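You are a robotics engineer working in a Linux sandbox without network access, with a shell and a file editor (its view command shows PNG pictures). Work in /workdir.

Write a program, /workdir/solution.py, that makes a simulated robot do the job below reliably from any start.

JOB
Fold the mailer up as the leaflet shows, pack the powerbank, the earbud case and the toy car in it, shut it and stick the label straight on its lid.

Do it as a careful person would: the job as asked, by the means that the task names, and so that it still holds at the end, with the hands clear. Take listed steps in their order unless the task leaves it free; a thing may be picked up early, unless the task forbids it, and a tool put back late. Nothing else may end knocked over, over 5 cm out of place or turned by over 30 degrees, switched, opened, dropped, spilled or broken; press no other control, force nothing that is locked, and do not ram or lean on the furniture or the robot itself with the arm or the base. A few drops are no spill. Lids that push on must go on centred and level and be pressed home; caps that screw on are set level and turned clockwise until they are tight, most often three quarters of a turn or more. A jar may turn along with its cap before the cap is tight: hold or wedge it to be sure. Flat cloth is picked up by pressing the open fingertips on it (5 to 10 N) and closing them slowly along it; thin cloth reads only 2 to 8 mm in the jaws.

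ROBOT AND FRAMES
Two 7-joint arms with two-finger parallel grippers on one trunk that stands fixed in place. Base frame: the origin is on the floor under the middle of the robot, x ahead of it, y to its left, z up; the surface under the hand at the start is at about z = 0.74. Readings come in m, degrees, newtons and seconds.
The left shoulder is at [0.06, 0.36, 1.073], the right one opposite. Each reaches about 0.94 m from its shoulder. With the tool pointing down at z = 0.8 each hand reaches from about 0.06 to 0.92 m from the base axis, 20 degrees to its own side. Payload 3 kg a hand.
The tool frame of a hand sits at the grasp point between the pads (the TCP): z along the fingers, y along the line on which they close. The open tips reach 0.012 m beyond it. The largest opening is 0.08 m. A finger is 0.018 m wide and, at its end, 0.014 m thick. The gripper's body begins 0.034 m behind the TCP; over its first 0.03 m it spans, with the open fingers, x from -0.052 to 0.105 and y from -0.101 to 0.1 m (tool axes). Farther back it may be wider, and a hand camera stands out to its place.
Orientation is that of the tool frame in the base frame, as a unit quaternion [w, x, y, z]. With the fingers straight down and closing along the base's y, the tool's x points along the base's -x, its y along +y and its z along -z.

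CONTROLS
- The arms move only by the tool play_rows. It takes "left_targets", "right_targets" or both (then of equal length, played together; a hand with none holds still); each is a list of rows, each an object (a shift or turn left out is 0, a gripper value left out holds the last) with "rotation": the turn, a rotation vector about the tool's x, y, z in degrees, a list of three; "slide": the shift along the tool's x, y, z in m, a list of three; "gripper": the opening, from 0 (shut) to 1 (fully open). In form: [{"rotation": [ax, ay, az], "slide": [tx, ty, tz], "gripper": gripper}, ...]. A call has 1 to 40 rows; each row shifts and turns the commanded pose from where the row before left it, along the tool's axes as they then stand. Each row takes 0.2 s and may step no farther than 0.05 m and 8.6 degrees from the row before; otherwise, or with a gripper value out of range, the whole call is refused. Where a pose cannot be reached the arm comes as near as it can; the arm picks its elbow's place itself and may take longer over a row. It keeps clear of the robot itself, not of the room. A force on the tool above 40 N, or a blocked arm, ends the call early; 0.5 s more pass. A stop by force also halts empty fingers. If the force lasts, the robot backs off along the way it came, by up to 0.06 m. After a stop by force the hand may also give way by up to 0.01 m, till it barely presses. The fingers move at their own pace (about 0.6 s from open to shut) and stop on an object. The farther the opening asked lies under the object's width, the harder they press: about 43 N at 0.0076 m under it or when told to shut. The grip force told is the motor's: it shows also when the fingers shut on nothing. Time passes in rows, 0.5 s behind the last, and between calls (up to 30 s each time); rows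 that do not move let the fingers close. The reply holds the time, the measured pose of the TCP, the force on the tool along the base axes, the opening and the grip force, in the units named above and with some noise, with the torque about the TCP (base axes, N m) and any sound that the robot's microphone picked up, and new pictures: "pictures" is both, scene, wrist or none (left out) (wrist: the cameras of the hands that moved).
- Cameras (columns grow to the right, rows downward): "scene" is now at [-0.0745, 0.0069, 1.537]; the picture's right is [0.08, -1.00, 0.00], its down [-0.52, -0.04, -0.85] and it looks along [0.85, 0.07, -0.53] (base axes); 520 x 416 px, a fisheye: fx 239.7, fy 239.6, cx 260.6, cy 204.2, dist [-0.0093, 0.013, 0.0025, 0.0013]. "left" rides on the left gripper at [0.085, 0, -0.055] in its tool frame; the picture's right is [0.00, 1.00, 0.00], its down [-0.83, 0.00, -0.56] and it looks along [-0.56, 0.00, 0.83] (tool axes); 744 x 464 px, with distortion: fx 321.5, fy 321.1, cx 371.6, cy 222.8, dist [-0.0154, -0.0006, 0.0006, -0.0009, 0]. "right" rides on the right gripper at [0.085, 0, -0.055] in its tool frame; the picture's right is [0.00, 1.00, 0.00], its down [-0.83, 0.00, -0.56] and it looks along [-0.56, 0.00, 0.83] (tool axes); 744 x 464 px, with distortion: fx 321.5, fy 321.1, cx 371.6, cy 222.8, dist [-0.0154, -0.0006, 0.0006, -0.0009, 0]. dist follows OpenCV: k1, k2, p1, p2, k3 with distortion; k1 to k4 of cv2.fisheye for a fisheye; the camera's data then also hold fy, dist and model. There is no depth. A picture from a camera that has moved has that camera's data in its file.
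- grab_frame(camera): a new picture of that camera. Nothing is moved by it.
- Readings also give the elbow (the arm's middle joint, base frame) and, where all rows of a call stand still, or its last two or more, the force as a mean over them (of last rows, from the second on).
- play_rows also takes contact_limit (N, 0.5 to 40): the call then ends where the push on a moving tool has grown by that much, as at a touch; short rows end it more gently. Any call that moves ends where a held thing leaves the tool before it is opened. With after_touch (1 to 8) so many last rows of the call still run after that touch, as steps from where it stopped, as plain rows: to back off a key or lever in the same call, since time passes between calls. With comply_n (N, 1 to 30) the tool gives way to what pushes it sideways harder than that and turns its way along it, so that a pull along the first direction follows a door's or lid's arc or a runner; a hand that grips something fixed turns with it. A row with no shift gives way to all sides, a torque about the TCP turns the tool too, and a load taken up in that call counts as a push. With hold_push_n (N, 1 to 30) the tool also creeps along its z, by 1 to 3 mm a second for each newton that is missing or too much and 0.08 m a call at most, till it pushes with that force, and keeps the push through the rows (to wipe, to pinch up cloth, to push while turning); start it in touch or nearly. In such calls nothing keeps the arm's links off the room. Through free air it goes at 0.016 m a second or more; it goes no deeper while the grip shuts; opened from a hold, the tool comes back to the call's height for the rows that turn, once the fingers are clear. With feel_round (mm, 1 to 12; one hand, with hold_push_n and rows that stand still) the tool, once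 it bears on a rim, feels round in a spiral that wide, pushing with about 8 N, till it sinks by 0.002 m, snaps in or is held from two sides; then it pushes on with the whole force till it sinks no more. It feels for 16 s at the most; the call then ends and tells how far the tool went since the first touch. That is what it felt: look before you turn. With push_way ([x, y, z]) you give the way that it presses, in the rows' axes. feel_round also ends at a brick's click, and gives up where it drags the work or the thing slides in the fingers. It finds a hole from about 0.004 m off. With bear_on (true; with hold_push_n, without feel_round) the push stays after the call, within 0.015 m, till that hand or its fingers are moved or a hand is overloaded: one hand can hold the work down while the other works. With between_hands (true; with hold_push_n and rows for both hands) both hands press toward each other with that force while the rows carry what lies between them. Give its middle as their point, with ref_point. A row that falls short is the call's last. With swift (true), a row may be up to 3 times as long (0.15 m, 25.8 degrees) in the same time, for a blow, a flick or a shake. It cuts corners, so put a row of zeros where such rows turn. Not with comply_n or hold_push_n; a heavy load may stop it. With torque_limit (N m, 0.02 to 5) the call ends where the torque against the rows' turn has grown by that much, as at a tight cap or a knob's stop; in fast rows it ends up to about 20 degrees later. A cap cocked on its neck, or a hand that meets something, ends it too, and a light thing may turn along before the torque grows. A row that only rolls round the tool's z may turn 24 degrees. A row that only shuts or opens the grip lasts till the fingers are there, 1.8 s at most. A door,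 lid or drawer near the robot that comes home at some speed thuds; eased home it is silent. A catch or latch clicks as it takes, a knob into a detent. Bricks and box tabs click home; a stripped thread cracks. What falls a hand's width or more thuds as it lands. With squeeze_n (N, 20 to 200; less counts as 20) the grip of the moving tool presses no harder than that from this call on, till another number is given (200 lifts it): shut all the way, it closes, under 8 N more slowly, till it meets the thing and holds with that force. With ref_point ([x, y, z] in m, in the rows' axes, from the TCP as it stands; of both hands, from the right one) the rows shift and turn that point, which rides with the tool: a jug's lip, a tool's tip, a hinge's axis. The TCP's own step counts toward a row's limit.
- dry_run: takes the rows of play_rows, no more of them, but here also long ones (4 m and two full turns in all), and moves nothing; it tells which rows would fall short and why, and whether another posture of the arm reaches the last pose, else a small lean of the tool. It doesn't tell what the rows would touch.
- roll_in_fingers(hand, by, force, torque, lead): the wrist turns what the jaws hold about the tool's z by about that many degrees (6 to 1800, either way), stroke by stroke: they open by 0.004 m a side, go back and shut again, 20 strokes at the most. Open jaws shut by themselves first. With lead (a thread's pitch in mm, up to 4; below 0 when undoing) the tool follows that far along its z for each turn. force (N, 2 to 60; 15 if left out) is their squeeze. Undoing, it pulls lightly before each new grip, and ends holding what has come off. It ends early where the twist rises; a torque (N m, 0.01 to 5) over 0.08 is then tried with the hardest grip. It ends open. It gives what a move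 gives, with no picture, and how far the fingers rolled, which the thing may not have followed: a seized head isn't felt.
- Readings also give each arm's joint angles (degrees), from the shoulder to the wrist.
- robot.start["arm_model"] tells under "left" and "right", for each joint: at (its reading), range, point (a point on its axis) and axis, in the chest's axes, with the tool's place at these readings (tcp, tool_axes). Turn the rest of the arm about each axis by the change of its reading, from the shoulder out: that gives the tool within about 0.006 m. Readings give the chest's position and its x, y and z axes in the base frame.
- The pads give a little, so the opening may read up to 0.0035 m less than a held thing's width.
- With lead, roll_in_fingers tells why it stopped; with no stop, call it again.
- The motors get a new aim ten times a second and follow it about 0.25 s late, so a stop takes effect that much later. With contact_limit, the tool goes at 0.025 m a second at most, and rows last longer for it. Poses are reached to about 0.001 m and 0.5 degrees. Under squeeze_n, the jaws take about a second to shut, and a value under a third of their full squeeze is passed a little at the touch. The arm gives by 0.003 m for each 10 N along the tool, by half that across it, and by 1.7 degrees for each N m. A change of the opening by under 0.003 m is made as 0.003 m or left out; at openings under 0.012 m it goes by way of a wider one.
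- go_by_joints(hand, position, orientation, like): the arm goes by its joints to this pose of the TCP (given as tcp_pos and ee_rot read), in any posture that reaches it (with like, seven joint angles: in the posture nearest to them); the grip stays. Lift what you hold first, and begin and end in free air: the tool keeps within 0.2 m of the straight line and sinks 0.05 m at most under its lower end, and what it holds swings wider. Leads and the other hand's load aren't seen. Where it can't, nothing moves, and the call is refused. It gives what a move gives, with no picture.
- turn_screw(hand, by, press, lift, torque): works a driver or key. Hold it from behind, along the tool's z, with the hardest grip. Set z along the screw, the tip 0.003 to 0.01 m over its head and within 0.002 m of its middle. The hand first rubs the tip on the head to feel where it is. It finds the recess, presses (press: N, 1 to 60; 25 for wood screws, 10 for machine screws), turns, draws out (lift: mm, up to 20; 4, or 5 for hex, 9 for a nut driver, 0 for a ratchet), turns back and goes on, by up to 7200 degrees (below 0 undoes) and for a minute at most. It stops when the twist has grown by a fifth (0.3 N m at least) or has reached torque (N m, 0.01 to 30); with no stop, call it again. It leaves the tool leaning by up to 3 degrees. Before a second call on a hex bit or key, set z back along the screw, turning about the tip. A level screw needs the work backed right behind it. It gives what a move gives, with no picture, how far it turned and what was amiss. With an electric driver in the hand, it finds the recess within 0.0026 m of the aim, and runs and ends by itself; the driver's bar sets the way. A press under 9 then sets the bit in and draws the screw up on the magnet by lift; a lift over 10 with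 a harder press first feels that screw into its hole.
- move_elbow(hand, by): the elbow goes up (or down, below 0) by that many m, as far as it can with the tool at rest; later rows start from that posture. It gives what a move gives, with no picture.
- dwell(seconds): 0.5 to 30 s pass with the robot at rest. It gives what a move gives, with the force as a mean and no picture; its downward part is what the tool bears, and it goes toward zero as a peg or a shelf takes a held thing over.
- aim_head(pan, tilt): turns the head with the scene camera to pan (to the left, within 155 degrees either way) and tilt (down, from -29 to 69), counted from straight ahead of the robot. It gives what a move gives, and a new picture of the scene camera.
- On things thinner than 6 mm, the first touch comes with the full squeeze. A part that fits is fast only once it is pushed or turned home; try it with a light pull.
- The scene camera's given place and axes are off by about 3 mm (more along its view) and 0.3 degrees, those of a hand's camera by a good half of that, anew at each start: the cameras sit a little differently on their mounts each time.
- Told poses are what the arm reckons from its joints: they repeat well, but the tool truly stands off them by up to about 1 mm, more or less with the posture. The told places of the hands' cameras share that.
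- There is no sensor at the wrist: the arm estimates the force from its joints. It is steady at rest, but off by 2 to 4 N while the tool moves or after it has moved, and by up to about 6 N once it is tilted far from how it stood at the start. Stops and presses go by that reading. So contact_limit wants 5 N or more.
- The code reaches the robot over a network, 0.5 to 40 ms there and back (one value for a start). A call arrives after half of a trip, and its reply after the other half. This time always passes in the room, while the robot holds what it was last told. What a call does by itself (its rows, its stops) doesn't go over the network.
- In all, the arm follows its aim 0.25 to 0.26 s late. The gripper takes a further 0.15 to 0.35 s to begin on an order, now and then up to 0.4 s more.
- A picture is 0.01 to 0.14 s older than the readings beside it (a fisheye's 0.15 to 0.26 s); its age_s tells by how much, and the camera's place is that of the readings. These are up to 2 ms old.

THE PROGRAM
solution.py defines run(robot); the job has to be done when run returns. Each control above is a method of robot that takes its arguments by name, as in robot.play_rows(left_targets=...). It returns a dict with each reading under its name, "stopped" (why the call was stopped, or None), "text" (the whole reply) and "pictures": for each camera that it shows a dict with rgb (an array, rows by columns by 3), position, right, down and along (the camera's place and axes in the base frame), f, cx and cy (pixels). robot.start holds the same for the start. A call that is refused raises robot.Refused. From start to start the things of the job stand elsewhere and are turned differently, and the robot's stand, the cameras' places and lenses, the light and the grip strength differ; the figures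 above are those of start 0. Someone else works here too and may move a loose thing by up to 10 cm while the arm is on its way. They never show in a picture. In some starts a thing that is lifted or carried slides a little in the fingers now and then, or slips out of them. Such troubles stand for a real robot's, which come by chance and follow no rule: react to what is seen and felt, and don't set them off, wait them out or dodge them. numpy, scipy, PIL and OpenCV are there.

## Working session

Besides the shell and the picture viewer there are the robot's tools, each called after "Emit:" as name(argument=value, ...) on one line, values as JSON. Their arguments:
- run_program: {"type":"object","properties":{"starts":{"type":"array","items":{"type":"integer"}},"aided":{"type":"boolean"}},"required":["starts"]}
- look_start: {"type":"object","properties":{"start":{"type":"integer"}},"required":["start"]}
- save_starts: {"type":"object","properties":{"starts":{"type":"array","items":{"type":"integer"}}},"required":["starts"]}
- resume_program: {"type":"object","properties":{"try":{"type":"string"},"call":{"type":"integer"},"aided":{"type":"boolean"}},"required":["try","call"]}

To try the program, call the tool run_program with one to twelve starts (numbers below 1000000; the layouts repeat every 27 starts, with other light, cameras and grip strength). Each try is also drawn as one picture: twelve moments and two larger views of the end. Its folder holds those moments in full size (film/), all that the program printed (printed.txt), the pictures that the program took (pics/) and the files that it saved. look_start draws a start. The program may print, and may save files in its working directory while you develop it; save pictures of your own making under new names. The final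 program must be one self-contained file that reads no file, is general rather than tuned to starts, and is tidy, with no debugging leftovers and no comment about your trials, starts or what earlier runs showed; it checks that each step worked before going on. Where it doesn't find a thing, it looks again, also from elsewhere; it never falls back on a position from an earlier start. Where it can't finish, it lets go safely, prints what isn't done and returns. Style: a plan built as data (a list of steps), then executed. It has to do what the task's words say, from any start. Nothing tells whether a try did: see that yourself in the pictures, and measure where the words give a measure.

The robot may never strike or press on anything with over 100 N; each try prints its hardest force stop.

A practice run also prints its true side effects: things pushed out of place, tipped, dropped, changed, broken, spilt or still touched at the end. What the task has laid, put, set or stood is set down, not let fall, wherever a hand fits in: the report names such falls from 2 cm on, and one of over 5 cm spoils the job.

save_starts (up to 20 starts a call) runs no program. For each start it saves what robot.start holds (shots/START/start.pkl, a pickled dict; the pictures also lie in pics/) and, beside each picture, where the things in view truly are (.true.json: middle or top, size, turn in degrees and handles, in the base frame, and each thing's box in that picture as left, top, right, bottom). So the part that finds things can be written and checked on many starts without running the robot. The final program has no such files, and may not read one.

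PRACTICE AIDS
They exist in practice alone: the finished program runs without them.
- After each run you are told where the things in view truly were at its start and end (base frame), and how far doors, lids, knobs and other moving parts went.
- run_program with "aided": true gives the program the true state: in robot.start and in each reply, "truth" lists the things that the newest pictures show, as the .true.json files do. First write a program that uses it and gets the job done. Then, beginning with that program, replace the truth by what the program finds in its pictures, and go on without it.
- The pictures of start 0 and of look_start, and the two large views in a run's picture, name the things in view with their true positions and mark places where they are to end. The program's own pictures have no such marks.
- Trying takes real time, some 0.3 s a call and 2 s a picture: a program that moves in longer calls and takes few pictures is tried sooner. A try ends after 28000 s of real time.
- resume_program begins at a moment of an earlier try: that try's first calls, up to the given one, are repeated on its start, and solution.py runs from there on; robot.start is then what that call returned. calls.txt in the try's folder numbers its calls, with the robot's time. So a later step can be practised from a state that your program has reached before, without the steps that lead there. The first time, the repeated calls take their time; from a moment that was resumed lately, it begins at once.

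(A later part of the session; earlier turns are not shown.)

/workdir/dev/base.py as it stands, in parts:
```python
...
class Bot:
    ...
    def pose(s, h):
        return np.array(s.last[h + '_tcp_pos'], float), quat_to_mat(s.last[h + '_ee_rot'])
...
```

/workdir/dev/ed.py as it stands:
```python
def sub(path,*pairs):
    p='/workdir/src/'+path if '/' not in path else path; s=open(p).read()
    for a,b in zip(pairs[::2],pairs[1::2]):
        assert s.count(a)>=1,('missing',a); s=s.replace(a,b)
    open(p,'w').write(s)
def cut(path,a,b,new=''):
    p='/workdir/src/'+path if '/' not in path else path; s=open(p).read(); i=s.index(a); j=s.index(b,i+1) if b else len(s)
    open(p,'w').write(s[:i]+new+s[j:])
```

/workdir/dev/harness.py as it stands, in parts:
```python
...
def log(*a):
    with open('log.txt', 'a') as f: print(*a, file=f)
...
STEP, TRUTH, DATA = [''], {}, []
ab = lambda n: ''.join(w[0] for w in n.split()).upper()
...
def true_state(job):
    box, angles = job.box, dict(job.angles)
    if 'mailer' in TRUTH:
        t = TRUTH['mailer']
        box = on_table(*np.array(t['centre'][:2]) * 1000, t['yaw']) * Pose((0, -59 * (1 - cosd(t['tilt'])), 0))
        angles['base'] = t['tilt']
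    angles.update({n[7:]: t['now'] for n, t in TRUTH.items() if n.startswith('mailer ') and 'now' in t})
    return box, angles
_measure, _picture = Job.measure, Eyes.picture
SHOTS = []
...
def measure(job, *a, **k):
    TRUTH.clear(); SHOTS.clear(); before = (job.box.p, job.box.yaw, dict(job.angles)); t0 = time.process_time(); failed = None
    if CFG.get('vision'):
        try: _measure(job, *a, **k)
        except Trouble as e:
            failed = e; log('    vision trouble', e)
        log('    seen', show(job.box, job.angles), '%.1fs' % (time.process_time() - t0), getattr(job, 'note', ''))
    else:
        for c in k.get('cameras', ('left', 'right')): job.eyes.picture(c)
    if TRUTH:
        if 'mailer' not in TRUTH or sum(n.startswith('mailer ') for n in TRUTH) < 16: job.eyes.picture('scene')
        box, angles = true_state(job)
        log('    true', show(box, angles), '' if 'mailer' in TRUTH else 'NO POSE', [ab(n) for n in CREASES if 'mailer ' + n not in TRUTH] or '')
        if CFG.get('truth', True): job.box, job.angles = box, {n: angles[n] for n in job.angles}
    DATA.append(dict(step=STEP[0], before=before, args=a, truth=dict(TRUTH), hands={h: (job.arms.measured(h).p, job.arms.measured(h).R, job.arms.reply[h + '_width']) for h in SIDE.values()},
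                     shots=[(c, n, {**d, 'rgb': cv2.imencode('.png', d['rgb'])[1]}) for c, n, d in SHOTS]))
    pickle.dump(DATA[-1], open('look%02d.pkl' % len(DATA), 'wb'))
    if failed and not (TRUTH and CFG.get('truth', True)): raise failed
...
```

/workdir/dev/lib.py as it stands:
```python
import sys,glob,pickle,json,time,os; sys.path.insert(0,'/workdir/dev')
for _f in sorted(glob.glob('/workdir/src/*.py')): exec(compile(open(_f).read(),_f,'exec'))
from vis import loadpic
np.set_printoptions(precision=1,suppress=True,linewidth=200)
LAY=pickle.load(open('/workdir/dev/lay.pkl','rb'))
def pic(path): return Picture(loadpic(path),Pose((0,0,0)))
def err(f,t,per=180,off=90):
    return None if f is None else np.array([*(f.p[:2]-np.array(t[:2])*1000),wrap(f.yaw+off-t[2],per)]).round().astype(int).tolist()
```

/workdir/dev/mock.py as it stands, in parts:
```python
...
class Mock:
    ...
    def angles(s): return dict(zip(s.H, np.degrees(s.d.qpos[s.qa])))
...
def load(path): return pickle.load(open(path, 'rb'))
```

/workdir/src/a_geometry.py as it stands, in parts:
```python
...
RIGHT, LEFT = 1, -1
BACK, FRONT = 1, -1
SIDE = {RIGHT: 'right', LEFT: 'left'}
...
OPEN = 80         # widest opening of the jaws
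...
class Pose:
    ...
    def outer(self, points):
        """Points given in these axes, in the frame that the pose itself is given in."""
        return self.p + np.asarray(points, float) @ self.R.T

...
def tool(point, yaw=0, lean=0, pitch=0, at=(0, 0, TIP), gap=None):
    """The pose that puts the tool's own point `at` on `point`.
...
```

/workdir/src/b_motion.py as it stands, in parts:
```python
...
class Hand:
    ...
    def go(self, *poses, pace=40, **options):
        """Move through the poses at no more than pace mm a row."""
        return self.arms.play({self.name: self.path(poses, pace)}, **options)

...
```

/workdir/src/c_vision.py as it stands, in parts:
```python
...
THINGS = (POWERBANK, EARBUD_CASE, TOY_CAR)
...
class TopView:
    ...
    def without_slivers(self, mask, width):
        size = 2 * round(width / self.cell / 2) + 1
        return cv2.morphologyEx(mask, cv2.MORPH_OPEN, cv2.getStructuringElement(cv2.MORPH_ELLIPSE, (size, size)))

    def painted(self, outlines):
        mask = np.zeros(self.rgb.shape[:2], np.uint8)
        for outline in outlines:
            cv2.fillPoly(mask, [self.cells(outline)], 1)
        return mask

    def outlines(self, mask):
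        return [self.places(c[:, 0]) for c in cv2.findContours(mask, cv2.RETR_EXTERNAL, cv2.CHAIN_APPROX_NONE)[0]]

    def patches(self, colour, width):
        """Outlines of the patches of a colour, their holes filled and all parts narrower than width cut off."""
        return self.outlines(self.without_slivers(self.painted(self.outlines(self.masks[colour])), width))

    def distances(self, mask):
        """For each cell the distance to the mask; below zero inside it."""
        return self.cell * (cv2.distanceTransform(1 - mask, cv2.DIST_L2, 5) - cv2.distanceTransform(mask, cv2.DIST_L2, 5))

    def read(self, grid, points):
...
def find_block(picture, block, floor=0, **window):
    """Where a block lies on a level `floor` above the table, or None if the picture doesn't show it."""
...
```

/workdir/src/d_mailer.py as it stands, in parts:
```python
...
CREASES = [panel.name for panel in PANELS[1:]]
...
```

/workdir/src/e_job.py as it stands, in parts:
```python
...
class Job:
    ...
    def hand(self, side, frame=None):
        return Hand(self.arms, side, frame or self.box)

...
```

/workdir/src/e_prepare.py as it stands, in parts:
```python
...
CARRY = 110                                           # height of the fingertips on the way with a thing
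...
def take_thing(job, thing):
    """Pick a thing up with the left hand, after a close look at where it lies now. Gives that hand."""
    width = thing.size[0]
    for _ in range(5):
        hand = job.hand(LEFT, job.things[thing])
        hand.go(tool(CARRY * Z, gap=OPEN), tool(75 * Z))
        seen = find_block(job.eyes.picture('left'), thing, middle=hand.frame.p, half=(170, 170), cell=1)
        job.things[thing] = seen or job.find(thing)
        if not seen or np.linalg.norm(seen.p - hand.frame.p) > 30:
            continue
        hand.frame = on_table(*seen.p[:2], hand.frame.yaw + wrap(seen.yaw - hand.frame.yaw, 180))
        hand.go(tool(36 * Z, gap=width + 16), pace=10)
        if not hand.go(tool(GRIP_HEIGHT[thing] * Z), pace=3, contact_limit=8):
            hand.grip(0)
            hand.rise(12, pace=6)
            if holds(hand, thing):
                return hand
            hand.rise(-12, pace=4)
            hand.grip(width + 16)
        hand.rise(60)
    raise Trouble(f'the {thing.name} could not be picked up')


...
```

Emit:
run_program(starts=[25,0,3,7,22], aided=true)

```text
start 25: the program ran to its end; ended at 96 s after 64 calls; force stops 0; side effects: none; picture: runs/050_start25/film.png
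truly, at the start (base frame, m): mailer middle [0.426, 0.036, 0.741], turned -91.0 degrees; powerbank middle [0.518, 0.45, 0.75], turned 143.0 degrees; mailer inside top [0.43, 0.036, 0.743], turned -91.0 degrees; earbud case middle [0.543, 0.284, 0.751], turned 46.0 degrees; toy car middle [0.377, 0.463, 0.752], turned 3.0 degrees; label middle [0.57, -0.261, 0.815], turned -58.0 degrees; mailer lid middle [0.605, 0.033, 0.741], turned to -0.0 degrees (shut 90.0, open 0.0); mailer back wall middle [0.516, 0.035, 0.741], turned to -0.0 degrees (shut 90.0, open 0.0); mailer right lid wing middle [0.604, -0.082, 0.741], turned to 0.0 degrees (shut 90.0, open 0.0); mailer right back ear middle [0.513, -0.092, 0.741], turned to 0.0 degrees (shut 90.0, open 0.0); mailer tuck flap middle [0.691, 0.032, 0.741], turned to -0.0 degrees (shut 90.0, open 0.0); mailer left lid wing middle [0.608, 0.148, 0.741], turned to 0.0 degrees (shut 90.0, open 0.0); mailer left back ear middle [0.517, 0.161, 0.741], turned to 0.0 degrees (shut 90.0, open 0.0); mailer right outer wall middle [0.424, -0.099, 0.741], turned to -0.0 degrees (shut 90.0, open 0.0); mailer right wall top middle [0.423, -0.134, 0.741], turned to 0.0 degrees (shut 90.0, open 0.0); label feeder middle [0.604, -0.24, 0.777], turned -58.0 degrees
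truly, at the end (base frame, m): mailer middle [0.414, 0.019, 0.742], turned -90.0 degrees; powerbank middle [0.555, 0.508, 0.75], turned 180.0 degrees; mailer inside top [0.418, 0.019, 0.743], turned -90.0 degrees; earbud case middle [0.655, 0.451, 0.751], turned 0.0 degrees; toy car middle [0.385, 0.536, 0.752], turned 1.0 degrees; label middle [0.57, -0.261, 0.815], turned -58.0 degrees; mailer left inner wall middle [0.412, 0.223, 0.743], turned to -0.0 degrees (shut 90.0, open 0.0); mailer right inner wall middle [0.415, -0.185, 0.742], turned to -0.0 degrees (shut 90.0, open 0.0); mailer left wall top middle [0.413, 0.189, 0.742], turned to 0.0 degrees (shut 90.0, open 0.0); mailer right wall top middle [0.415, -0.151, 0.742], turned to 0.0 degrees (shut 90.0, open 0.0); mailer right outer wall middle [0.415, -0.116, 0.742], turned to 0.2 degrees (shut 90.0, open 0.0); mailer left outer wall middle [0.413, 0.154, 0.742], turned to 0.8 degrees (shut 90.0, open 0.0); mailer left back ear middle [0.502, 0.146, 0.742], turned to 0.2 degrees (shut 90.0, open 0.0); mailer right back ear middle [0.504, -0.107, 0.742], turned to 0.0 degrees (shut 90.0, open 0.0); mailer right front ear middle [0.328, -0.108, 0.754], turned to 0.0 degrees (shut 90.0, open 0.0); mailer left front ear middle [0.326, 0.144, 0.754], turned to 0.0 degrees (shut 90.0, open 0.0)
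truly, parts that move: mailer lid turns from 90 (shut) to 0 (open) degrees: -0 at the start, -0 to -0 on the way, 0 at the end; mailer back wall turns from 90 (shut) to 0 (open) degrees: -0 at the start, -0 to -0 on the way, -0 at the end; mailer right lid wing turns from 90 (shut) to 0 (open) degrees: 0 at the start, 0 to 0 on the way, 0 at the end; mailer right back ear turns from 90 (shut) to 0 (open) degrees: 0 at the start, 0 to 0 on the way, 0 at the end; mailer tuck flap turns from 90 (shut) to 0 (open) degrees: -0 at the start, -0 to -0 on the way, -0 at the end; mailer left lid wing turns from 90 (shut) to 0 (open) degrees: 0 at the start, 0 to 0.1 on the way, 0.1 at the end; mailer left back ear turns from 90 (shut) to 0 (open) degrees: 0 at the start, 0 to 0.2 on the way, 0.2 at the end; mailer right outer wall turns from 90 (shut) to 0 (open) degrees: -0 at the start, -0 to 0.2 on the way, 0.2 at the end

start 0: the program ran to its end; ended at 80 s after 52 calls; force stops 0; side effects: none; picture: runs/050_start0/film.png
truly, at the start (base frame, m): mailer middle [0.527, 0.054, 0.741], turned -97.0 degrees; powerbank middle [0.527, 0.433, 0.75], turned -22.0 degrees; mailer inside top [0.531, 0.054, 0.743], turned -97.0 degrees; earbud case middle [0.737, 0.475, 0.751], turned -149.0 degrees; toy car middle [0.771, 0.349, 0.752], turned 1.0 degrees; label middle [0.581, -0.261, 0.815], turned -106.0 degrees; mailer right outer wall middle [0.511, -0.08, 0.741], turned to -0.0 degrees (shut 90.0, open 0.0); mailer right back ear middle [0.601, -0.081, 0.741], turned to 0.0 degrees (shut 90.0, open 0.0); mailer right wall top middle [0.507, -0.114, 0.741], turned to 0.0 degrees (shut 90.0, open 0.0); mailer back wall middle [0.617, 0.044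, 0.741], turned to -0.0 degrees (shut 90.0, open 0.0); mailer right inner wall middle [0.503, -0.149, 0.741], turned to 0.0 degrees (shut 90.0, open 0.0); mailer right front ear middle [0.424, -0.061, 0.741], turned to -0.0 degrees (shut 90.0, open 0.0); mailer front wall middle [0.437, 0.065, 0.741], turned to 0.0 degrees (shut 90.0, open 0.0); mailer right lid wing middle [0.692, -0.081, 0.741], turned to 0.0 degrees (shut 90.0, open 0.0); mailer lid middle [0.705, 0.033, 0.741], turned to -0.0 degrees (shut 90.0, open 0.0); label feeder middle [0.619, -0.271, 0.777], turned -106.0 degrees
truly, at the end (base frame, m): mailer middle [0.458, 0.02, 0.742], turned -89.0 degrees; powerbank middle [0.553, 0.497, 0.75], turned 1.0 degrees; mailer inside top [0.462, 0.02, 0.743], turned -89.0 degrees; earbud case middle [0.737, 0.475, 0.751], turned -149.0 degrees; toy car middle [0.787, 0.368, 0.752], turned 1.0 degrees; label middle [0.581, -0.261, 0.815], turned -106.0 degrees; mailer left inner wall middle [0.456, 0.224, 0.743], turned to 0.0 degrees (shut 90.0, open 0.0); mailer right inner wall middle [0.46, -0.184, 0.742], turned to -0.0 degrees (shut 90.0, open 0.0); mailer left wall top middle [0.456, 0.19, 0.742], turned to 0.0 degrees (shut 90.0, open 0.0); mailer right wall top middle [0.46, -0.15, 0.742], turned to 0.0 degrees (shut 90.0, open 0.0); mailer right front ear middle [0.374, -0.107, 0.756], turned to 0.0 degrees (shut 90.0, open 0.0); mailer left outer wall middle [0.457, 0.155, 0.742], turned to 0.8 degrees (shut 90.0, open 0.0); mailer left front ear middle [0.371, 0.145, 0.756], turned to 0.0 degrees (shut 90.0, open 0.0); mailer right outer wall middle [0.459, -0.115, 0.742], turned to 0.2 degrees (shut 90.0, open 0.0); mailer left back ear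 middle [0.546, 0.147, 0.742], turned to 0.1 degrees (shut 90.0, open 0.0); mailer right back ear middle [0.548, -0.105, 0.742], turned to 0.0 degrees (shut 90.0, open 0.0)
truly, parts that move: mailer right outer wall turns from 90 (shut) to 0 (open) degrees: -0 at the start, -0 to 0.2 on the way, 0.2 at the end; mailer right back ear turns from 90 (shut) to 0 (open) degrees: 0 at the start, 0 to 0 on the way, 0 at the end; mailer right wall top turns from 90 (shut) to 0 (open) degrees: 0 at the start, 0 to 0 on the way, 0 at the end; mailer back wall turns from 90 (shut) to 0 (open) degrees: -0 at the start, -0 to -0 on the way, -0 at the end; mailer right inner wall turns from 90 (shut) to 0 (open) degrees: 0 at the start, 0 to 0 on the way, -0 at the end; mailer right front ear turns from 90 (shut) to 0 (open) degrees: -0 at the start, -0 to -0 on the way, 0 at the end; mailer front wall turns from 90 (shut) to 0 (open) degrees: 0 at the start, 0 to 64.2 on the way, 27.7 at the end; mailer right lid wing turns from 90 (shut) to 0 (open) degrees: 0 at the start, 0 to 0 on the way, 0 at the end

start 3: the program ran to its end; ended at 11 s after 18 calls; force stops 0; side effects: none; picture: runs/050_start3/film.png
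truly, at the start (base frame, m): mailer middle [0.621, -0.031, 0.741], turned -46.0 degrees; powerbank middle [0.613, 0.23, 0.75], turned 44.0 degrees; mailer inside top [0.624, -0.029, 0.743], turned -46.0 degrees; earbud case middle [0.485, 0.273, 0.751], turned -154.0 degrees; toy car middle [0.556, 0.36, 0.752], turned -48.0 degrees; label middle [0.624, -0.397, 0.815], turned -60.0 degrees; mailer front wall middle [0.556, -0.094, 0.741], turned to 0.0 degrees (shut 90.0, open 0.0); mailer left inner wall middle [0.479, 0.116, 0.741], turned to 0.0 degrees (shut 90.0, open 0.0); mailer left wall top middle [0.503, 0.091, 0.741], turned to 0.0 degrees (shut 90.0, open 0.0); mailer right front ear middle [0.644, -0.184, 0.741], turned to -0.0 degrees (shut 90.0, open 0.0); mailer left back ear middle [0.598, 0.121, 0.741], turned to 0.0 degrees (shut 90.0, open 0.0); mailer left outer wall middle [0.527, 0.066, 0.741], turned to -0.0 degrees (shut 90.0, open 0.0); mailer left front ear middle [0.469, -0.002, 0.741], turned to -0.0 degrees (shut 90.0, open 0.0); mailer left lid wing middle [0.671, 0.176, 0.741], turned to 0.0 degrees (shut 90.0, open 0.0); label feeder middle [0.658, -0.377, 0.777], turned -60.0 degrees; mailer right outer wall middle [0.714, -0.129, 0.741], turned to -0.0 degrees (shut 90.0, open 0.0)
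truly, at the end (base frame, m): mailer middle [0.621, -0.031, 0.741], turned -46.0 degrees; powerbank middle [0.613, 0.23, 0.75], turned 44.0 degrees; mailer inside top [0.624, -0.029, 0.743], turned -46.0 degrees; earbud case middle [0.485, 0.273, 0.751], turned -154.0 degrees; toy car middle [0.556, 0.36, 0.752], turned -48.0 degrees; label middle [0.624, -0.397, 0.815], turned -60.0 degrees; mailer left lid wing middle [0.671, 0.176, 0.741], turned to 0.0 degrees (shut 90.0, open 0.0); mailer left back ear middle [0.598, 0.121, 0.741], turned to 0.0 degrees (shut 90.0, open 0.0); mailer left inner wall middle [0.479, 0.116, 0.741], turned to 0.0 degrees (shut 90.0, open 0.0); mailer left wall top middle [0.503, 0.091, 0.741], turned to 0.0 degrees (shut 90.0, open 0.0); mailer left outer wall middle [0.527, 0.066, 0.741], turned to -0.0 degrees (shut 90.0, open 0.0); mailer tuck flap middle [0.812, 0.152, 0.741], turned to -0.0 degrees (shut 90.0, open 0.0); mailer lid middle [0.75, 0.093, 0.741], turned to -0.0 degrees (shut 90.0, open 0.0); mailer back wall middle [0.686, 0.031, 0.741], turned to -0.0 degrees (shut 90.0, open 0.0); mailer left front ear middle [0.469, -0.002, 0.741], turned to -0.0 degrees (shut 90.0, open 0.0); label feeder middle [0.658, -0.377, 0.777], turned -60.0 degrees
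truly, parts that move: mailer front wall turns from 90 (shut) to 0 (open) degrees: 0 at the start, 0 to 0 on the way, 0 at the end; mailer left inner wall turns from 90 (shut) to 0 (open) degrees: 0 at the start, 0 to 0 on the way, 0 at the end; mailer left wall top turns from 90 (shut) to 0 (open) degrees: 0 at the start, 0 to 0 on the way, 0 at the end; mailer right front ear turns from 90 (shut) to 0 (open) degrees: -0 at the start, -0 to -0 on the way, -0 at the end; mailer left back ear turns from 90 (shut) to 0 (open) degrees: 0 at the start, 0 to 0 on the way, 0 at the end; mailer left outer wall turns from 90 (shut) to 0 (open) degrees: -0 at the start, -0 to -0 on the way, -0 at the end; mailer left front ear turns from 90 (shut) to 0 (open) degrees: -0 at the start, -0 to -0 on the way, -0 at the end; mailer left lid wing turns from 90 (shut) to 0 (open) degrees: 0 at the start, 0 to 0 on the way, 0 at the end

start 7: the program ran to its end; ended at 165 s after 101 calls; force stops 0; side effects: none; picture: runs/050_start7/film.png
truly, at the start (base frame, m): mailer middle [0.67, -0.081, 0.741], turned 112.0 degrees; powerbank middle [0.511, 0.078, 0.75], turned -90.0 degrees; mailer inside top [0.666, -0.083, 0.743], turned 112.0 degrees; earbud case middle [0.702, 0.206, 0.751], turned 154.0 degrees; toy car middle [0.67, 0.305, 0.752], turned -178.0 degrees; label middle [0.68, -0.468, 0.815], turned -95.0 degrees; mailer lid middle [0.504, -0.149, 0.741], turned to -0.0 degrees (shut 90.0, open 0.0); mailer tuck flap middle [0.425, -0.181, 0.741], turned to -0.0 degrees (shut 90.0, open 0.0); mailer left lid wing middle [0.547, -0.256, 0.741], turned to 0.0 degrees (shut 90.0, open 0.0); mailer right inner wall middle [0.593, 0.108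, 0.741], turned to 0.0 degrees (shut 90.0, open 0.0); mailer back wall middle [0.586, -0.115, 0.741], turned to -0.0 degrees (shut 90.0, open 0.0); mailer right wall top middle [0.606, 0.076, 0.741], turned to 0.0 degrees (shut 90.0, open 0.0); mailer left back ear middle [0.635, -0.232, 0.741], turned to 0.0 degrees (shut 90.0, open 0.0); mailer right lid wing middle [0.46, -0.042, 0.741], turned to 0.0 degrees (shut 90.0, open 0.0); mailer right outer wall middle [0.619, 0.044, 0.741], turned to -0.0 degrees (shut 90.0, open 0.0); mailer right front ear middle [0.705, 0.069, 0.741], turned to -0.0 degrees (shut 90.0, open 0.0)
truly, at the end (base frame, m): mailer middle [0.509, 0.019, 0.742], turned -91.0 degrees; powerbank middle [0.593, 0.393, 0.75], turned 0.0 degrees; mailer inside top [0.513, 0.019, 0.743], turned -91.0 degrees; earbud case middle [0.784, 0.321, 0.751], turned 180.0 degrees; toy car middle [0.685, 0.34, 0.752], turned 180.0 degrees; label middle [0.68, -0.468, 0.815], turned -95.0 degrees; mailer left inner wall middle [0.511, 0.223, 0.743], turned to -0.0 degrees (shut 90.0, open 0.0); mailer right inner wall middle [0.506, -0.186, 0.742], turned to 0.0 degrees (shut 90.0, open 0.0); mailer left wall top middle [0.511, 0.188, 0.742], turned to 0.0 degrees (shut 90.0, open 0.0); mailer right wall top middle [0.507, -0.151, 0.742], turned to 0.1 degrees (shut 90.0, open 0.0); mailer left front ear middle [0.424, 0.146, 0.755], turned to 0.0 degrees (shut 90.0, open 0.0); mailer left outer wall middle [0.51, 0.154, 0.742], turned to 0.8 degrees (shut 90.0, open 0.0); mailer right front ear middle [0.421, -0.107, 0.755], turned to 0.0 degrees (shut 90.0, open 0.0); mailer right outer wall middle [0.507, -0.116, 0.742], turned to 0.1 degrees (shut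 90.0, open 0.0); mailer right back ear middle [0.596, -0.109, 0.742], turned to 0.0 degrees (shut 90.0, open 0.0); mailer left back ear middle [0.599, 0.144, 0.742], turned to 0.1 degrees (shut 90.0, open 0.0)
truly, parts that move: mailer lid turns from 90 (shut) to 0 (open) degrees: -0 at the start, -0 to -0 on the way, 0 at the end; mailer tuck flap turns from 90 (shut) to 0 (open) degrees: -0 at the start, -0 to -0 on the way, 0 at the end; mailer left lid wing turns from 90 (shut) to 0 (open) degrees: 0 at the start, 0 to 0.1 on the way, 0.1 at the end; mailer right inner wall turns from 90 (shut) to 0 (open) degrees: 0 at the start, 0 to 0 on the way, 0 at the end; mailer back wall turns from 90 (shut) to 0 (open) degrees: -0 at the start, -0 to -0 on the way, -0 at the end; mailer right wall top turns from 90 (shut) to 0 (open) degrees: 0 at the start, 0 to 0.1 on the way, 0.1 at the end; mailer left back ear turns from 90 (shut) to 0 (open) degrees: 0 at the start, 0 to 0.1 on the way, 0.1 at the end; mailer right lid wing turns from 90 (shut) to 0 (open) degrees: 0 at the start, 0 to 0.1 on the way, 0.1 at the end

start 22: the program ran to its end; ended at 140 s after 84 calls; force stops 0; side effects: none; picture: runs/050_start22/film.png
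truly, at the start (base frame, m): mailer middle [0.574, -0.141, 0.741], turned -164.0 degrees; powerbank middle [0.397, 0.311, 0.75], turned -108.0 degrees; mailer inside top [0.575, -0.145, 0.743], turned -164.0 degrees; earbud case middle [0.495, 0.086, 0.751], turned 82.0 degrees; toy car middle [0.715, 0.08, 0.752], turned -25.0 degrees; label middle [0.428, -0.459, 0.815], turned -127.0 degrees; mailer left front ear middle [0.672, -0.022, 0.741], turned to -0.0 degrees (shut 90.0, open 0.0); mailer right lid wing middle [0.511, -0.346, 0.741], turned to 0.0 degrees (shut 90.0, open 0.0); mailer right back ear middle [0.476, -0.261, 0.741], turned to 0.0 degrees (shut 90.0, open 0.0); mailer front wall middle [0.55, -0.054, 0.741], turned to 0.0 degrees (shut 90.0, open 0.0); label feeder middle [0.46, -0.483, 0.777], turned -127.0 degrees; mailer right outer wall middle [0.444, -0.177, 0.741], turned to -0.0 degrees (shut 90.0, open 0.0); mailer right wall top middle [0.411, -0.187, 0.741], turned to 0.0 degrees (shut 90.0, open 0.0); mailer lid middle [0.622, -0.314, 0.741], turned to -0.0 degrees (shut 90.0, open 0.0); mailer back wall middle [0.598, -0.229, 0.741], turned to -0.0 degrees (shut 90.0, open 0.0); mailer right inner wall middle [0.378, -0.196, 0.741], turned to 0.0 degrees (shut 90.0, open 0.0)
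truly, at the end (base frame, m): mailer middle [0.367, 0.018, 0.742], turned -91.0 degrees; powerbank middle [0.393, 0.424, 0.75], turned 179.0 degrees; mailer inside top [0.371, 0.018, 0.743], turned -91.0 degrees; earbud case middle [0.644, 0.36, 0.751], turned 1.0 degrees; toy car middle [0.797, 0.285, 0.752], turned 1.0 degrees; label middle [0.428, -0.459, 0.815], turned -127.0 degrees; mailer left inner wall middle [0.369, 0.223, 0.742], turned to 0.0 degrees (shut 90.0, open 0.0); mailer right inner wall middle [0.366, -0.186, 0.742], turned to -0.0 degrees (shut 90.0, open 0.0); mailer left wall top middle [0.369, 0.188, 0.742], turned to 0.1 degrees (shut 90.0, open 0.0); mailer right wall top middle [0.366, -0.151, 0.742], turned to 0.0 degrees (shut 90.0, open 0.0); mailer right back ear middle [0.455, -0.109, 0.742], turned to 0.0 degrees (shut 90.0, open 0.0); mailer left back ear middle [0.458, 0.144, 0.742], turned to 0.0 degrees (shut 90.0, open 0.0); mailer right outer wall middle [0.366, -0.117, 0.742], turned to 0.0 degrees (shut 90.0, open 0.0); mailer left outer wall middle [0.369, 0.153, 0.742], turned to 0.0 degrees (shut 90.0, open 0.0); mailer right lid wing middle [0.546, -0.099, 0.742], turned to 0.1 degrees (shut 90.0, open 0.0); mailer left lid wing middle [0.549, 0.132, 0.742], turned to 0.1 degrees (shut 90.0, open 0.0)
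truly, parts that move: mailer left front ear turns from 90 (shut) to 0 (open) degrees: -0 at the start, -0 to -0 on the way, 0 at the end; mailer right lid wing turns from 90 (shut) to 0 (open) degrees: 0 at the start, 0 to 0.1 on the way, 0.1 at the end; mailer right back ear turns from 90 (shut) to 0 (open) degrees: 0 at the start, 0 to 0.2 on the way, 0 at the end; mailer front wall turns from 90 (shut) to 0 (open) degrees: 0 at the start, 0 to 1 on the way, 1 at the end; mailer right outer wall turns from 90 (shut) to 0 (open) degrees: -0 at the start, -0 to -0 on the way, 0 at the end; mailer right wall top turns from 90 (shut) to 0 (open) degrees: 0 at the start, 0 to 0 on the way, 0 at the end; mailer lid turns from 90 (shut) to 0 (open) degrees: -0 at the start, -0 to -0 on the way, 0 at the end; mailer back wall turns from 90 (shut) to 0 (open) degrees: -0 at the start, -0 to -0 on the way, -0 at the end
```

```bash
cd /workdir && cat > logs <<'EOF'
#!/bin/bash
# ./logs [lines] [width] : tails of the newest batch (env RUN)
b=${RUN:-$(ls /workdir/runs | tail -1 | cut -d_ -f1)}; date
for d in /workdir/runs/$b*; do echo "#### $(basename $d)"; cat $d/log.txt 2>/dev/null | tail -n ${1:-6} | cut -c1-${2:-330}; cat $d/printed.txt 2>/dev/null | cut -c1-400; done
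EOF
chmod +x logs; ./logs 7
```

```text
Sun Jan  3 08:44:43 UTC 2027
#### 050_start0
    true (527.0 54.0 -97.0)   ['BW', 'LBE', 'FW', 'L', 'TF', 'RLW', 'LLW']
== lay the blank square at the edge call 31 t41
    true (455.0 20.0 -90.0)   ['BW', 'FW', 'L', 'TF', 'RLW', 'LLW']
== lift the front wall call 40 t54
    true (458.0 20.0 -89.0)   ['BW', 'FW', 'L', 'TF', 'RLW', 'LLW']
  TROUBLE the front wall stands at 0 degrees [] r [217.4 -26.2 200.6] J[49, -15, -30, 157, 19, 31, -77] l [219.9 -19.7 199.7] J[18, -15, -4, 158, 29, 36, -90]
END
#### 050_start22
    true (426.0 -26.0 -135.0)   ['LBE', 'FW', 'RFE', 'TF', 'LLW']
    true (377.0 17.0 -96.0)   ['BW', 'FW', 'RFE', 'L', 'TF']
    true (367.0 18.0 -91.0)   ['BW', 'FW', 'RFE', 'LFE', 'L', 'TF']
== lift the front wall call 71 t112
    true (367.0 18.0 -91.0)   ['BW', 'FW', 'RFE', 'LFE', 'L', 'TF']
  TROUBLE the front wall stands at 0 degrees [] r [216.8  69.5 200.3] J[-1, -14, 22, 156, 38, 37, -90] l [223.1  61.6 199.7] J[61, -23, -51, 160, -1, 32, -68]
END
#### 050_start25
    true (426.0 36.0 -91.0)   ['BW', 'FW', 'L', 'TF', 'RLW', 'LLW']
== lay the blank square at the edge call 43 t60
    true (411.0 19.0 -90.0)   ['BW', 'FW', 'LFE', 'L', 'TF', 'RLW', 'LLW']
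== lift the front wall call 52 t70
    true (414.0 19.0 -90.0)   ['BW', 'FW', 'L', 'TF', 'RLW', 'LLW']
  TROUBLE the front wall stands at 0 degrees [] r [217.6  20.4 200.8] J[55, -16, -37, 157, 14, 31, -74] l [219.5  20.7 200.4] J[13, -14, 1, 157, 30, 37, -91]
END
#### 050_start3
== survey the table call 0 t0
    edge 368.0 [458.  18.] [458.  60.] [500.  18.] [628. -36.] -46
== clear the work area call 3 t2
  TROUBLE the toy car could not be picked up [('clear_work_area', 741), ('carry', 712), ('take_thing', 702)] r [ 130.2 -331.3  431.8] J[7, -25, -6, 130, -3, 76, 2] l [330.3 228.2  87.3] J[4, 18, -4, 137, 3, 25, -57]
END
#### 050_start7
    true (553.0 16.0 -133.0)   ['BW', 'LBE', 'RFE', 'L', 'TF', 'LLW']
    true (511.0 20.0 -97.0)   ['BW', 'FW', 'L', 'TF', 'RLW', 'LLW']
    true (506.0 18.0 -91.0)   ['BW', 'FW', 'L', 'TF', 'RLW', 'LLW']
== lift the front wall call 89 t139
    true (509.0 19.0 -91.0)   ['BW', 'FW', 'L', 'TF', 'RLW', 'LLW']
  TROUBLE the front wall stands at 0 degrees [] r [225.3 -23.7 201.4] J[-17, -7, 34, 148, 36, 38, -92] l [220.4 -32.2 200.2] J[74, -16, -64, 151, 6, 33, -75]
END
```

```bash
cd /workdir && ls runs/050_start3/pics | head -30; RUN=050_start3 ./sheet left 2 0 744 0 464 1 2; python3 - <<'EOF'
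import pickle
d=pickle.load(open('/workdir/runs/050_start0/look03.pkl','rb'))
for n,t in d['truth'].items(): print(t)
EOF
```

```text
000_left.json
000_left.png
000_right.json
000_right.png
000_scene.json
000_scene.png
002_scene.json
002_scene.png
003_scene.json
003_scene.png
005_left.json
005_left.png
006_scene.json
006_scene.png
008_left.json
008_left.png
009_scene.json
009_scene.png
011_left.json
011_left.png
012_scene.json
012_scene.png
014_left.json
014_left.png
015_scene.json
015_scene.png
017_left.json
017_left.png
018_scene.json
018_scene.png
{'name': 'mailer', 'centre': [0.458, 0.02, 0.742], 'size': [0.206, 0.118, 0.003], 'yaw': -89.0, 'tilt': 0, 'foot_top_z': [0.74, 0.743]}
{'name': 'powerbank', 'centre': [0.553, 0.497, 0.75], 'size': [0.078, 0.036, 0.021], 'yaw': 1.0, 'tilt': 0, 'foot_top_z': [0.74, 0.761]}
{'name': 'mailer inside', 'top': [0.462, 0.02, 0.743], 'size': [0.162, 0.091], 'yaw': -89.0}
{'name': 'earbud case', 'centre': [0.737, 0.475, 0.751], 'size': [0.058, 0.044, 0.023], 'yaw': -149.0, 'tilt': 0, 'foot_top_z': [0.74, 0.763]}
{'name': 'toy car', 'centre': [0.787, 0.368, 0.752], 'size': [0.07, 0.03, 0.024], 'yaw': 1.0, 'tilt': 0, 'foot_top_z': [0.74, 0.763]}
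{'name': 'label', 'centre': [0.581, -0.261, 0.815], 'size': [0.062, 0.086, 0.0], 'yaw': -106.0, 'tilt': 0, 'foot_top_z': [0.814, 0.816]}
{'name': 'mailer left inner wall', 'centre': [0.456, 0.224, 0.743], 'handles': [[0.456, 0.247, 0.743]], 'moves': 'turns', 'axis': [1.0, 0.01, 0.0], 'pivot': [0.456, 0.193, 0.742], 'now': 0.0, 'shut_open': [90.0, 0.0]}
{'name': 'mailer right inner wall', 'centre': [0.46, -0.184, 0.742], 'handles': [[0.46, -0.208, 0.742]], 'moves': 'turns', 'axis': [-1.0, -0.01, 0.0], 'pivot': [0.46, -0.153, 0.742], 'now': -0.0, 'shut_open': [90.0, 0.0]}
{'name': 'mailer left wall top', 'centre': [0.456, 0.19, 0.742], 'moves': 'turns', 'axis': [1.0, 0.01, 0.0], 'pivot': [0.456, 0.186, 0.742], 'now': 0.0, 'shut_open': [90.0, 0.0]}
{'name': 'mailer right wall top', 'centre': [0.46, -0.15, 0.742], 'moves': 'turns', 'axis': [-1.0, -0.01, 0.0], 'pivot': [0.46, -0.146, 0.742], 'now': 0.0, 'shut_open': [90.0, 0.0]}
{'name': 'mailer right front ear', 'centre': [0.374, -0.107, 0.756], 'handles': [[0.377, -0.128, 0.754]], 'moves': 'turns', 'axis': [-0.89, -0.01, 0.46], 'pivot': [0.372, -0.081, 0.756], 'now': 0.0, 'shut_open': [90.0, 0.0]}
{'name': 'mailer left outer wall', 'centre': [0.457, 0.155, 0.742], 'moves': 'turns', 'axis': [1.0, 0.01, 0.0], 'pivot': [0.457, 0.123, 0.742], 'now': 0.8, 'shut_open': [90.0, 0.0]}
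{'name': 'mailer left front ear', 'centre': [0.371, 0.145, 0.756], 'handles': [[0.374, 0.166, 0.754]], 'moves': 'turns', 'axis': [0.89, 0.01, -0.46], 'pivot': [0.37, 0.119, 0.756], 'now': 0.0, 'shut_open': [90.0, 0.0]}
{'name': 'mailer right outer wall', 'centre': [0.459, -0.115, 0.742], 'moves': 'turns', 'axis': [-1.0, -0.01, 0.0], 'pivot': [0.459, -0.083, 0.742], 'now': 0.2, 'shut_open': [90.0, 0.0]}
{'name': 'mailer left back ear', 'centre': [0.546, 0.147, 0.742], 'handles': [[0.542, 0.168, 0.742]], 'moves': 'turns', 'axis': [1.0, 0.01, 0.0], 'pivot': [0.548, 0.121, 0.742], 'now': 0.1, 'shut_open': [90.0, 0.0]}
{'name': 'mailer right back ear', 'centre': [0.548, -0.105, 0.742], 'handles': [[0.545, -0.126, 0.742]], 'moves': 'turns', 'axis': [-1.0, -0.01, 0.0], 'pivot': [0.55, -0.079, 0.742], 'now': 0.0, 'shut_open': [90.0, 0.0]}
```

View /workdir/v/a.png

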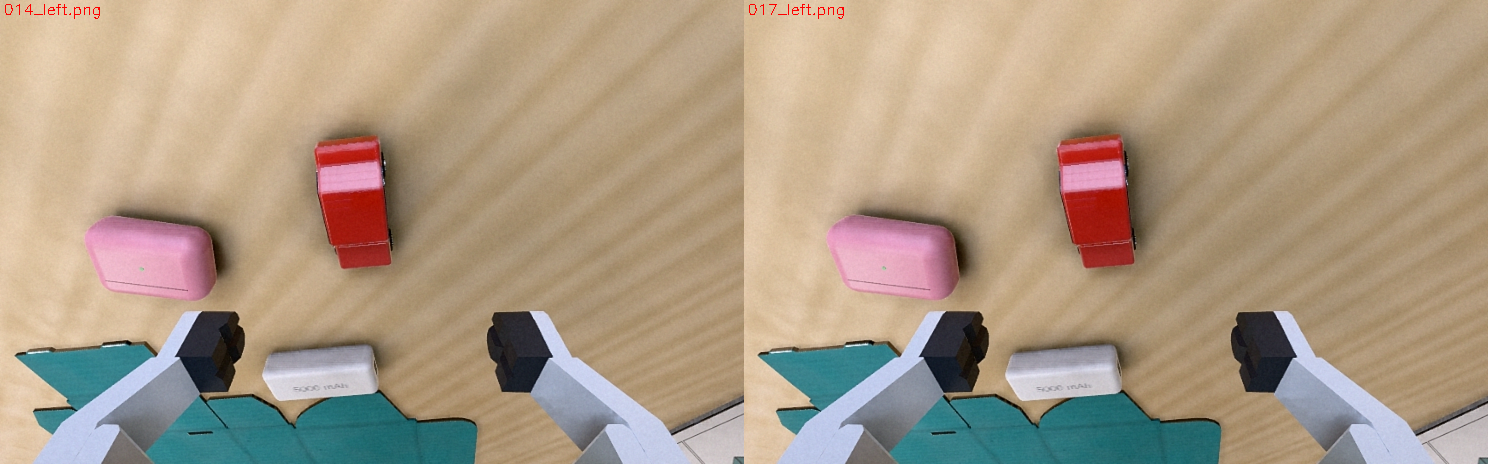

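```bash
cd /workdir && cat > dev/t.py <<'EOF'
from ed import *
sub('c_vision.py', """             'dark':""", """             'gloss': (blue > 0.12) & (red > -0.37) & (bright > -0.3),
             'dark':""")
cut('c_vision.py', "    def patches", "    def distances", '''    def patches(self, colour, width):
        """Outlines of the patches of a colour, with and without their gloss; parts under that width are cut off."""
        plain = self.masks[colour]
        glossy = binary_propagation(self.without_slivers(plain, width / 2), mask=plain | self.masks['gloss'])
        return [outline for mask in (plain, glossy.astype(np.uint8))
                for outline in self.outlines(self.without_slivers(self.painted(self.outlines(mask)), width))]

''')
sub('e_prepare.py', "    for _ in range(5):\n        hand = job.hand(LEFT, job.things[thing])\n        hand.go(tool(CARRY * Z, gap=OPEN), tool(75 * Z))",
 "    for viewpoint in ((0, 0, 75), (0, 20, 75), (25, 0, 95), (-25, 30, 95), (0, -20, 110), (0, 0, 75)):\n        hand = job.hand(LEFT, job.things[thing])\n        hand.go(tool(CARRY * Z, gap=OPEN), tool(viewpoint))")
sub('/workdir/dev/harness.py', "    return box, angles\n", """    for end, e in ((FRONT, 'front'), (BACK, 'back')):
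        for side, s in SIDE.items():
            t = TRUTH.get(f'mailer {s} {e} ear')
            if t and f'mailer {e} wall' not in TRUTH:
                up = box.R.T @ t['axis'] * -side * end
                a = np.degrees(np.arctan2(up[2], up[1] * end)) + end * angles.get('base', 0)
                angles[f'{e} wall'] = a; TRUTH[f'mailer {e} wall'] = {'now': a}
    return box, angles
""", "[ab(n) for n in CREASES if 'mailer ' + n not in TRUTH] or ''", "'?' + ','.join(ab(n) for n in CREASES if 'mailer ' + n not in TRUTH)")
EOF
python3 dev/t.py; cat dev/t_room.py; cat > dev/t.py <<'EOF'
from lib import *
for r in ('050_start3','050_start0','050_start7','050_start22','050_start25'):
  L=LAY[int(r.split('start')[1])]
  for f in sorted(glob.glob(f'/workdir/runs/{r}/pics/*_left.png'))[1:4]:
    p=pic(f); c=p.pose.outer((0,0,170))
    print(r,f[-12:],[err(find_block(p,t,middle=np.array(L[k][:2])*1000,half=(170,170),cell=1),L[k]) for t,k in zip(THINGS,('bank','case','car'))])
EOF
python3 dev/t.py
```

```text
from lib import *
ims=[]
for s in range(27):
    t0=time.time(); p=pic(f'/workdir/shots/{s}/pics/000_scene.png'); l=LAY[s]
    b=find_blank(p); T={t:find_block(p,t) for t in THINGS}; lab=find_block(p,LABEL,FEEDER_TOP)
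    msg=[s,err(b,l['blank'],360,0),*[err(T[t],l[k]) for t,k in zip(THINGS,('bank','case','car'))],err(lab,l['label'],360,0)]
    tr=lambda k,o:on_table(l[k][0]*1000,l[k][1]*1000,l[k][2]-o)
    T={t:T[t] or tr(k,90) for t,k in zip(THINGS,('bank','case','car'))}; lab=lab or tr('label',0)
    r=Room(p,b,T,lab); need=r.needed(b); v=r.view; im=v.rgb[...,::-1].astype(np.uint8).copy()
    im[r.clearance<0]//=2; im[abs(need)<5]=(255,0,0)
    for t in THINGS:
        if v.read(need,T[t].outer(rectangle(-.5,.5,-.5,.5)*t.size)).min()<20:
            f=r.spot_aside(T[t],need,{k:x for k,x in T.items() if k!=t}); cv2.arrowedLine(im,v.cells(T[t].p).tolist(),v.cells(f.p).tolist(),(0,0,255)); T[t]=f
    cv2.polylines(im,[v.cells([f.p for f in r.route(b,T)])],False,(255,255,255)); cv2.polylines(im,[v.cells(r.for_work.outer(WORK_ZONE))],True,(0,255,255))
    print(*msg,'edge',r.edge-l['edge']*1000,*[f.p[:2].astype(int) for f in (r.at_edge,r.for_back_fold,r.for_work)],'%.1fs'%(time.time()-t0))
    im=im.transpose(1,0,2)[::-1,::-1][:,20:-20].copy(); cv2.putText(im,str(s),(4,20),0,.7,(0,0,255),2); ims.append(im)
ims+=[ims[0]*0]*3
cv2.imwrite('/workdir/v/a.png',np.vstack([np.hstack(ims[i:i+5]) for i in range(0,30,5)]))
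050_start3 005_left.png [[1, -7, 1], [-2, -5, 1], [0, -2, 0]]
050_start3 008_left.png [[1, -5, 1], [-2, -5, 1], [0, -2, 0]]
050_start3 011_left.png [[0, -7, 1], [-3, -6, 1], [-1, -3, 0]]
050_start0 005_left.png [None, [3, 5, 3], [2, 1, 0]]
050_start0 020_left.png [[4, 0, 0], None, [15, 17, -8]]
050_start0 035_left.png [None, None, None]
050_start7 005_left.png [None, [1, 1, -2], [-1, 2, 0]]
050_start7 019_left.png [None, [1, 2, 0], [17, 38, 1]]
050_start7 034_left.png [[2, 1, 0], None, None]
050_start22 005_left.png [[-2, 3, 0], None, None]
050_start22 020_left.png [None, None, [0, 2, 0]]
050_start22 035_left.png [None, [-2, 3, 0], None]
050_start25 005_left.png [[1, -2, 0], None, None]
050_start25 020_left.png [[39, 58, 37], None, [-1, -1, 0]]
050_start25 035_left.png [None, [1, 1, 0], None]
```

```bash
cd /workdir && ./build
```

```text
(no output)
```

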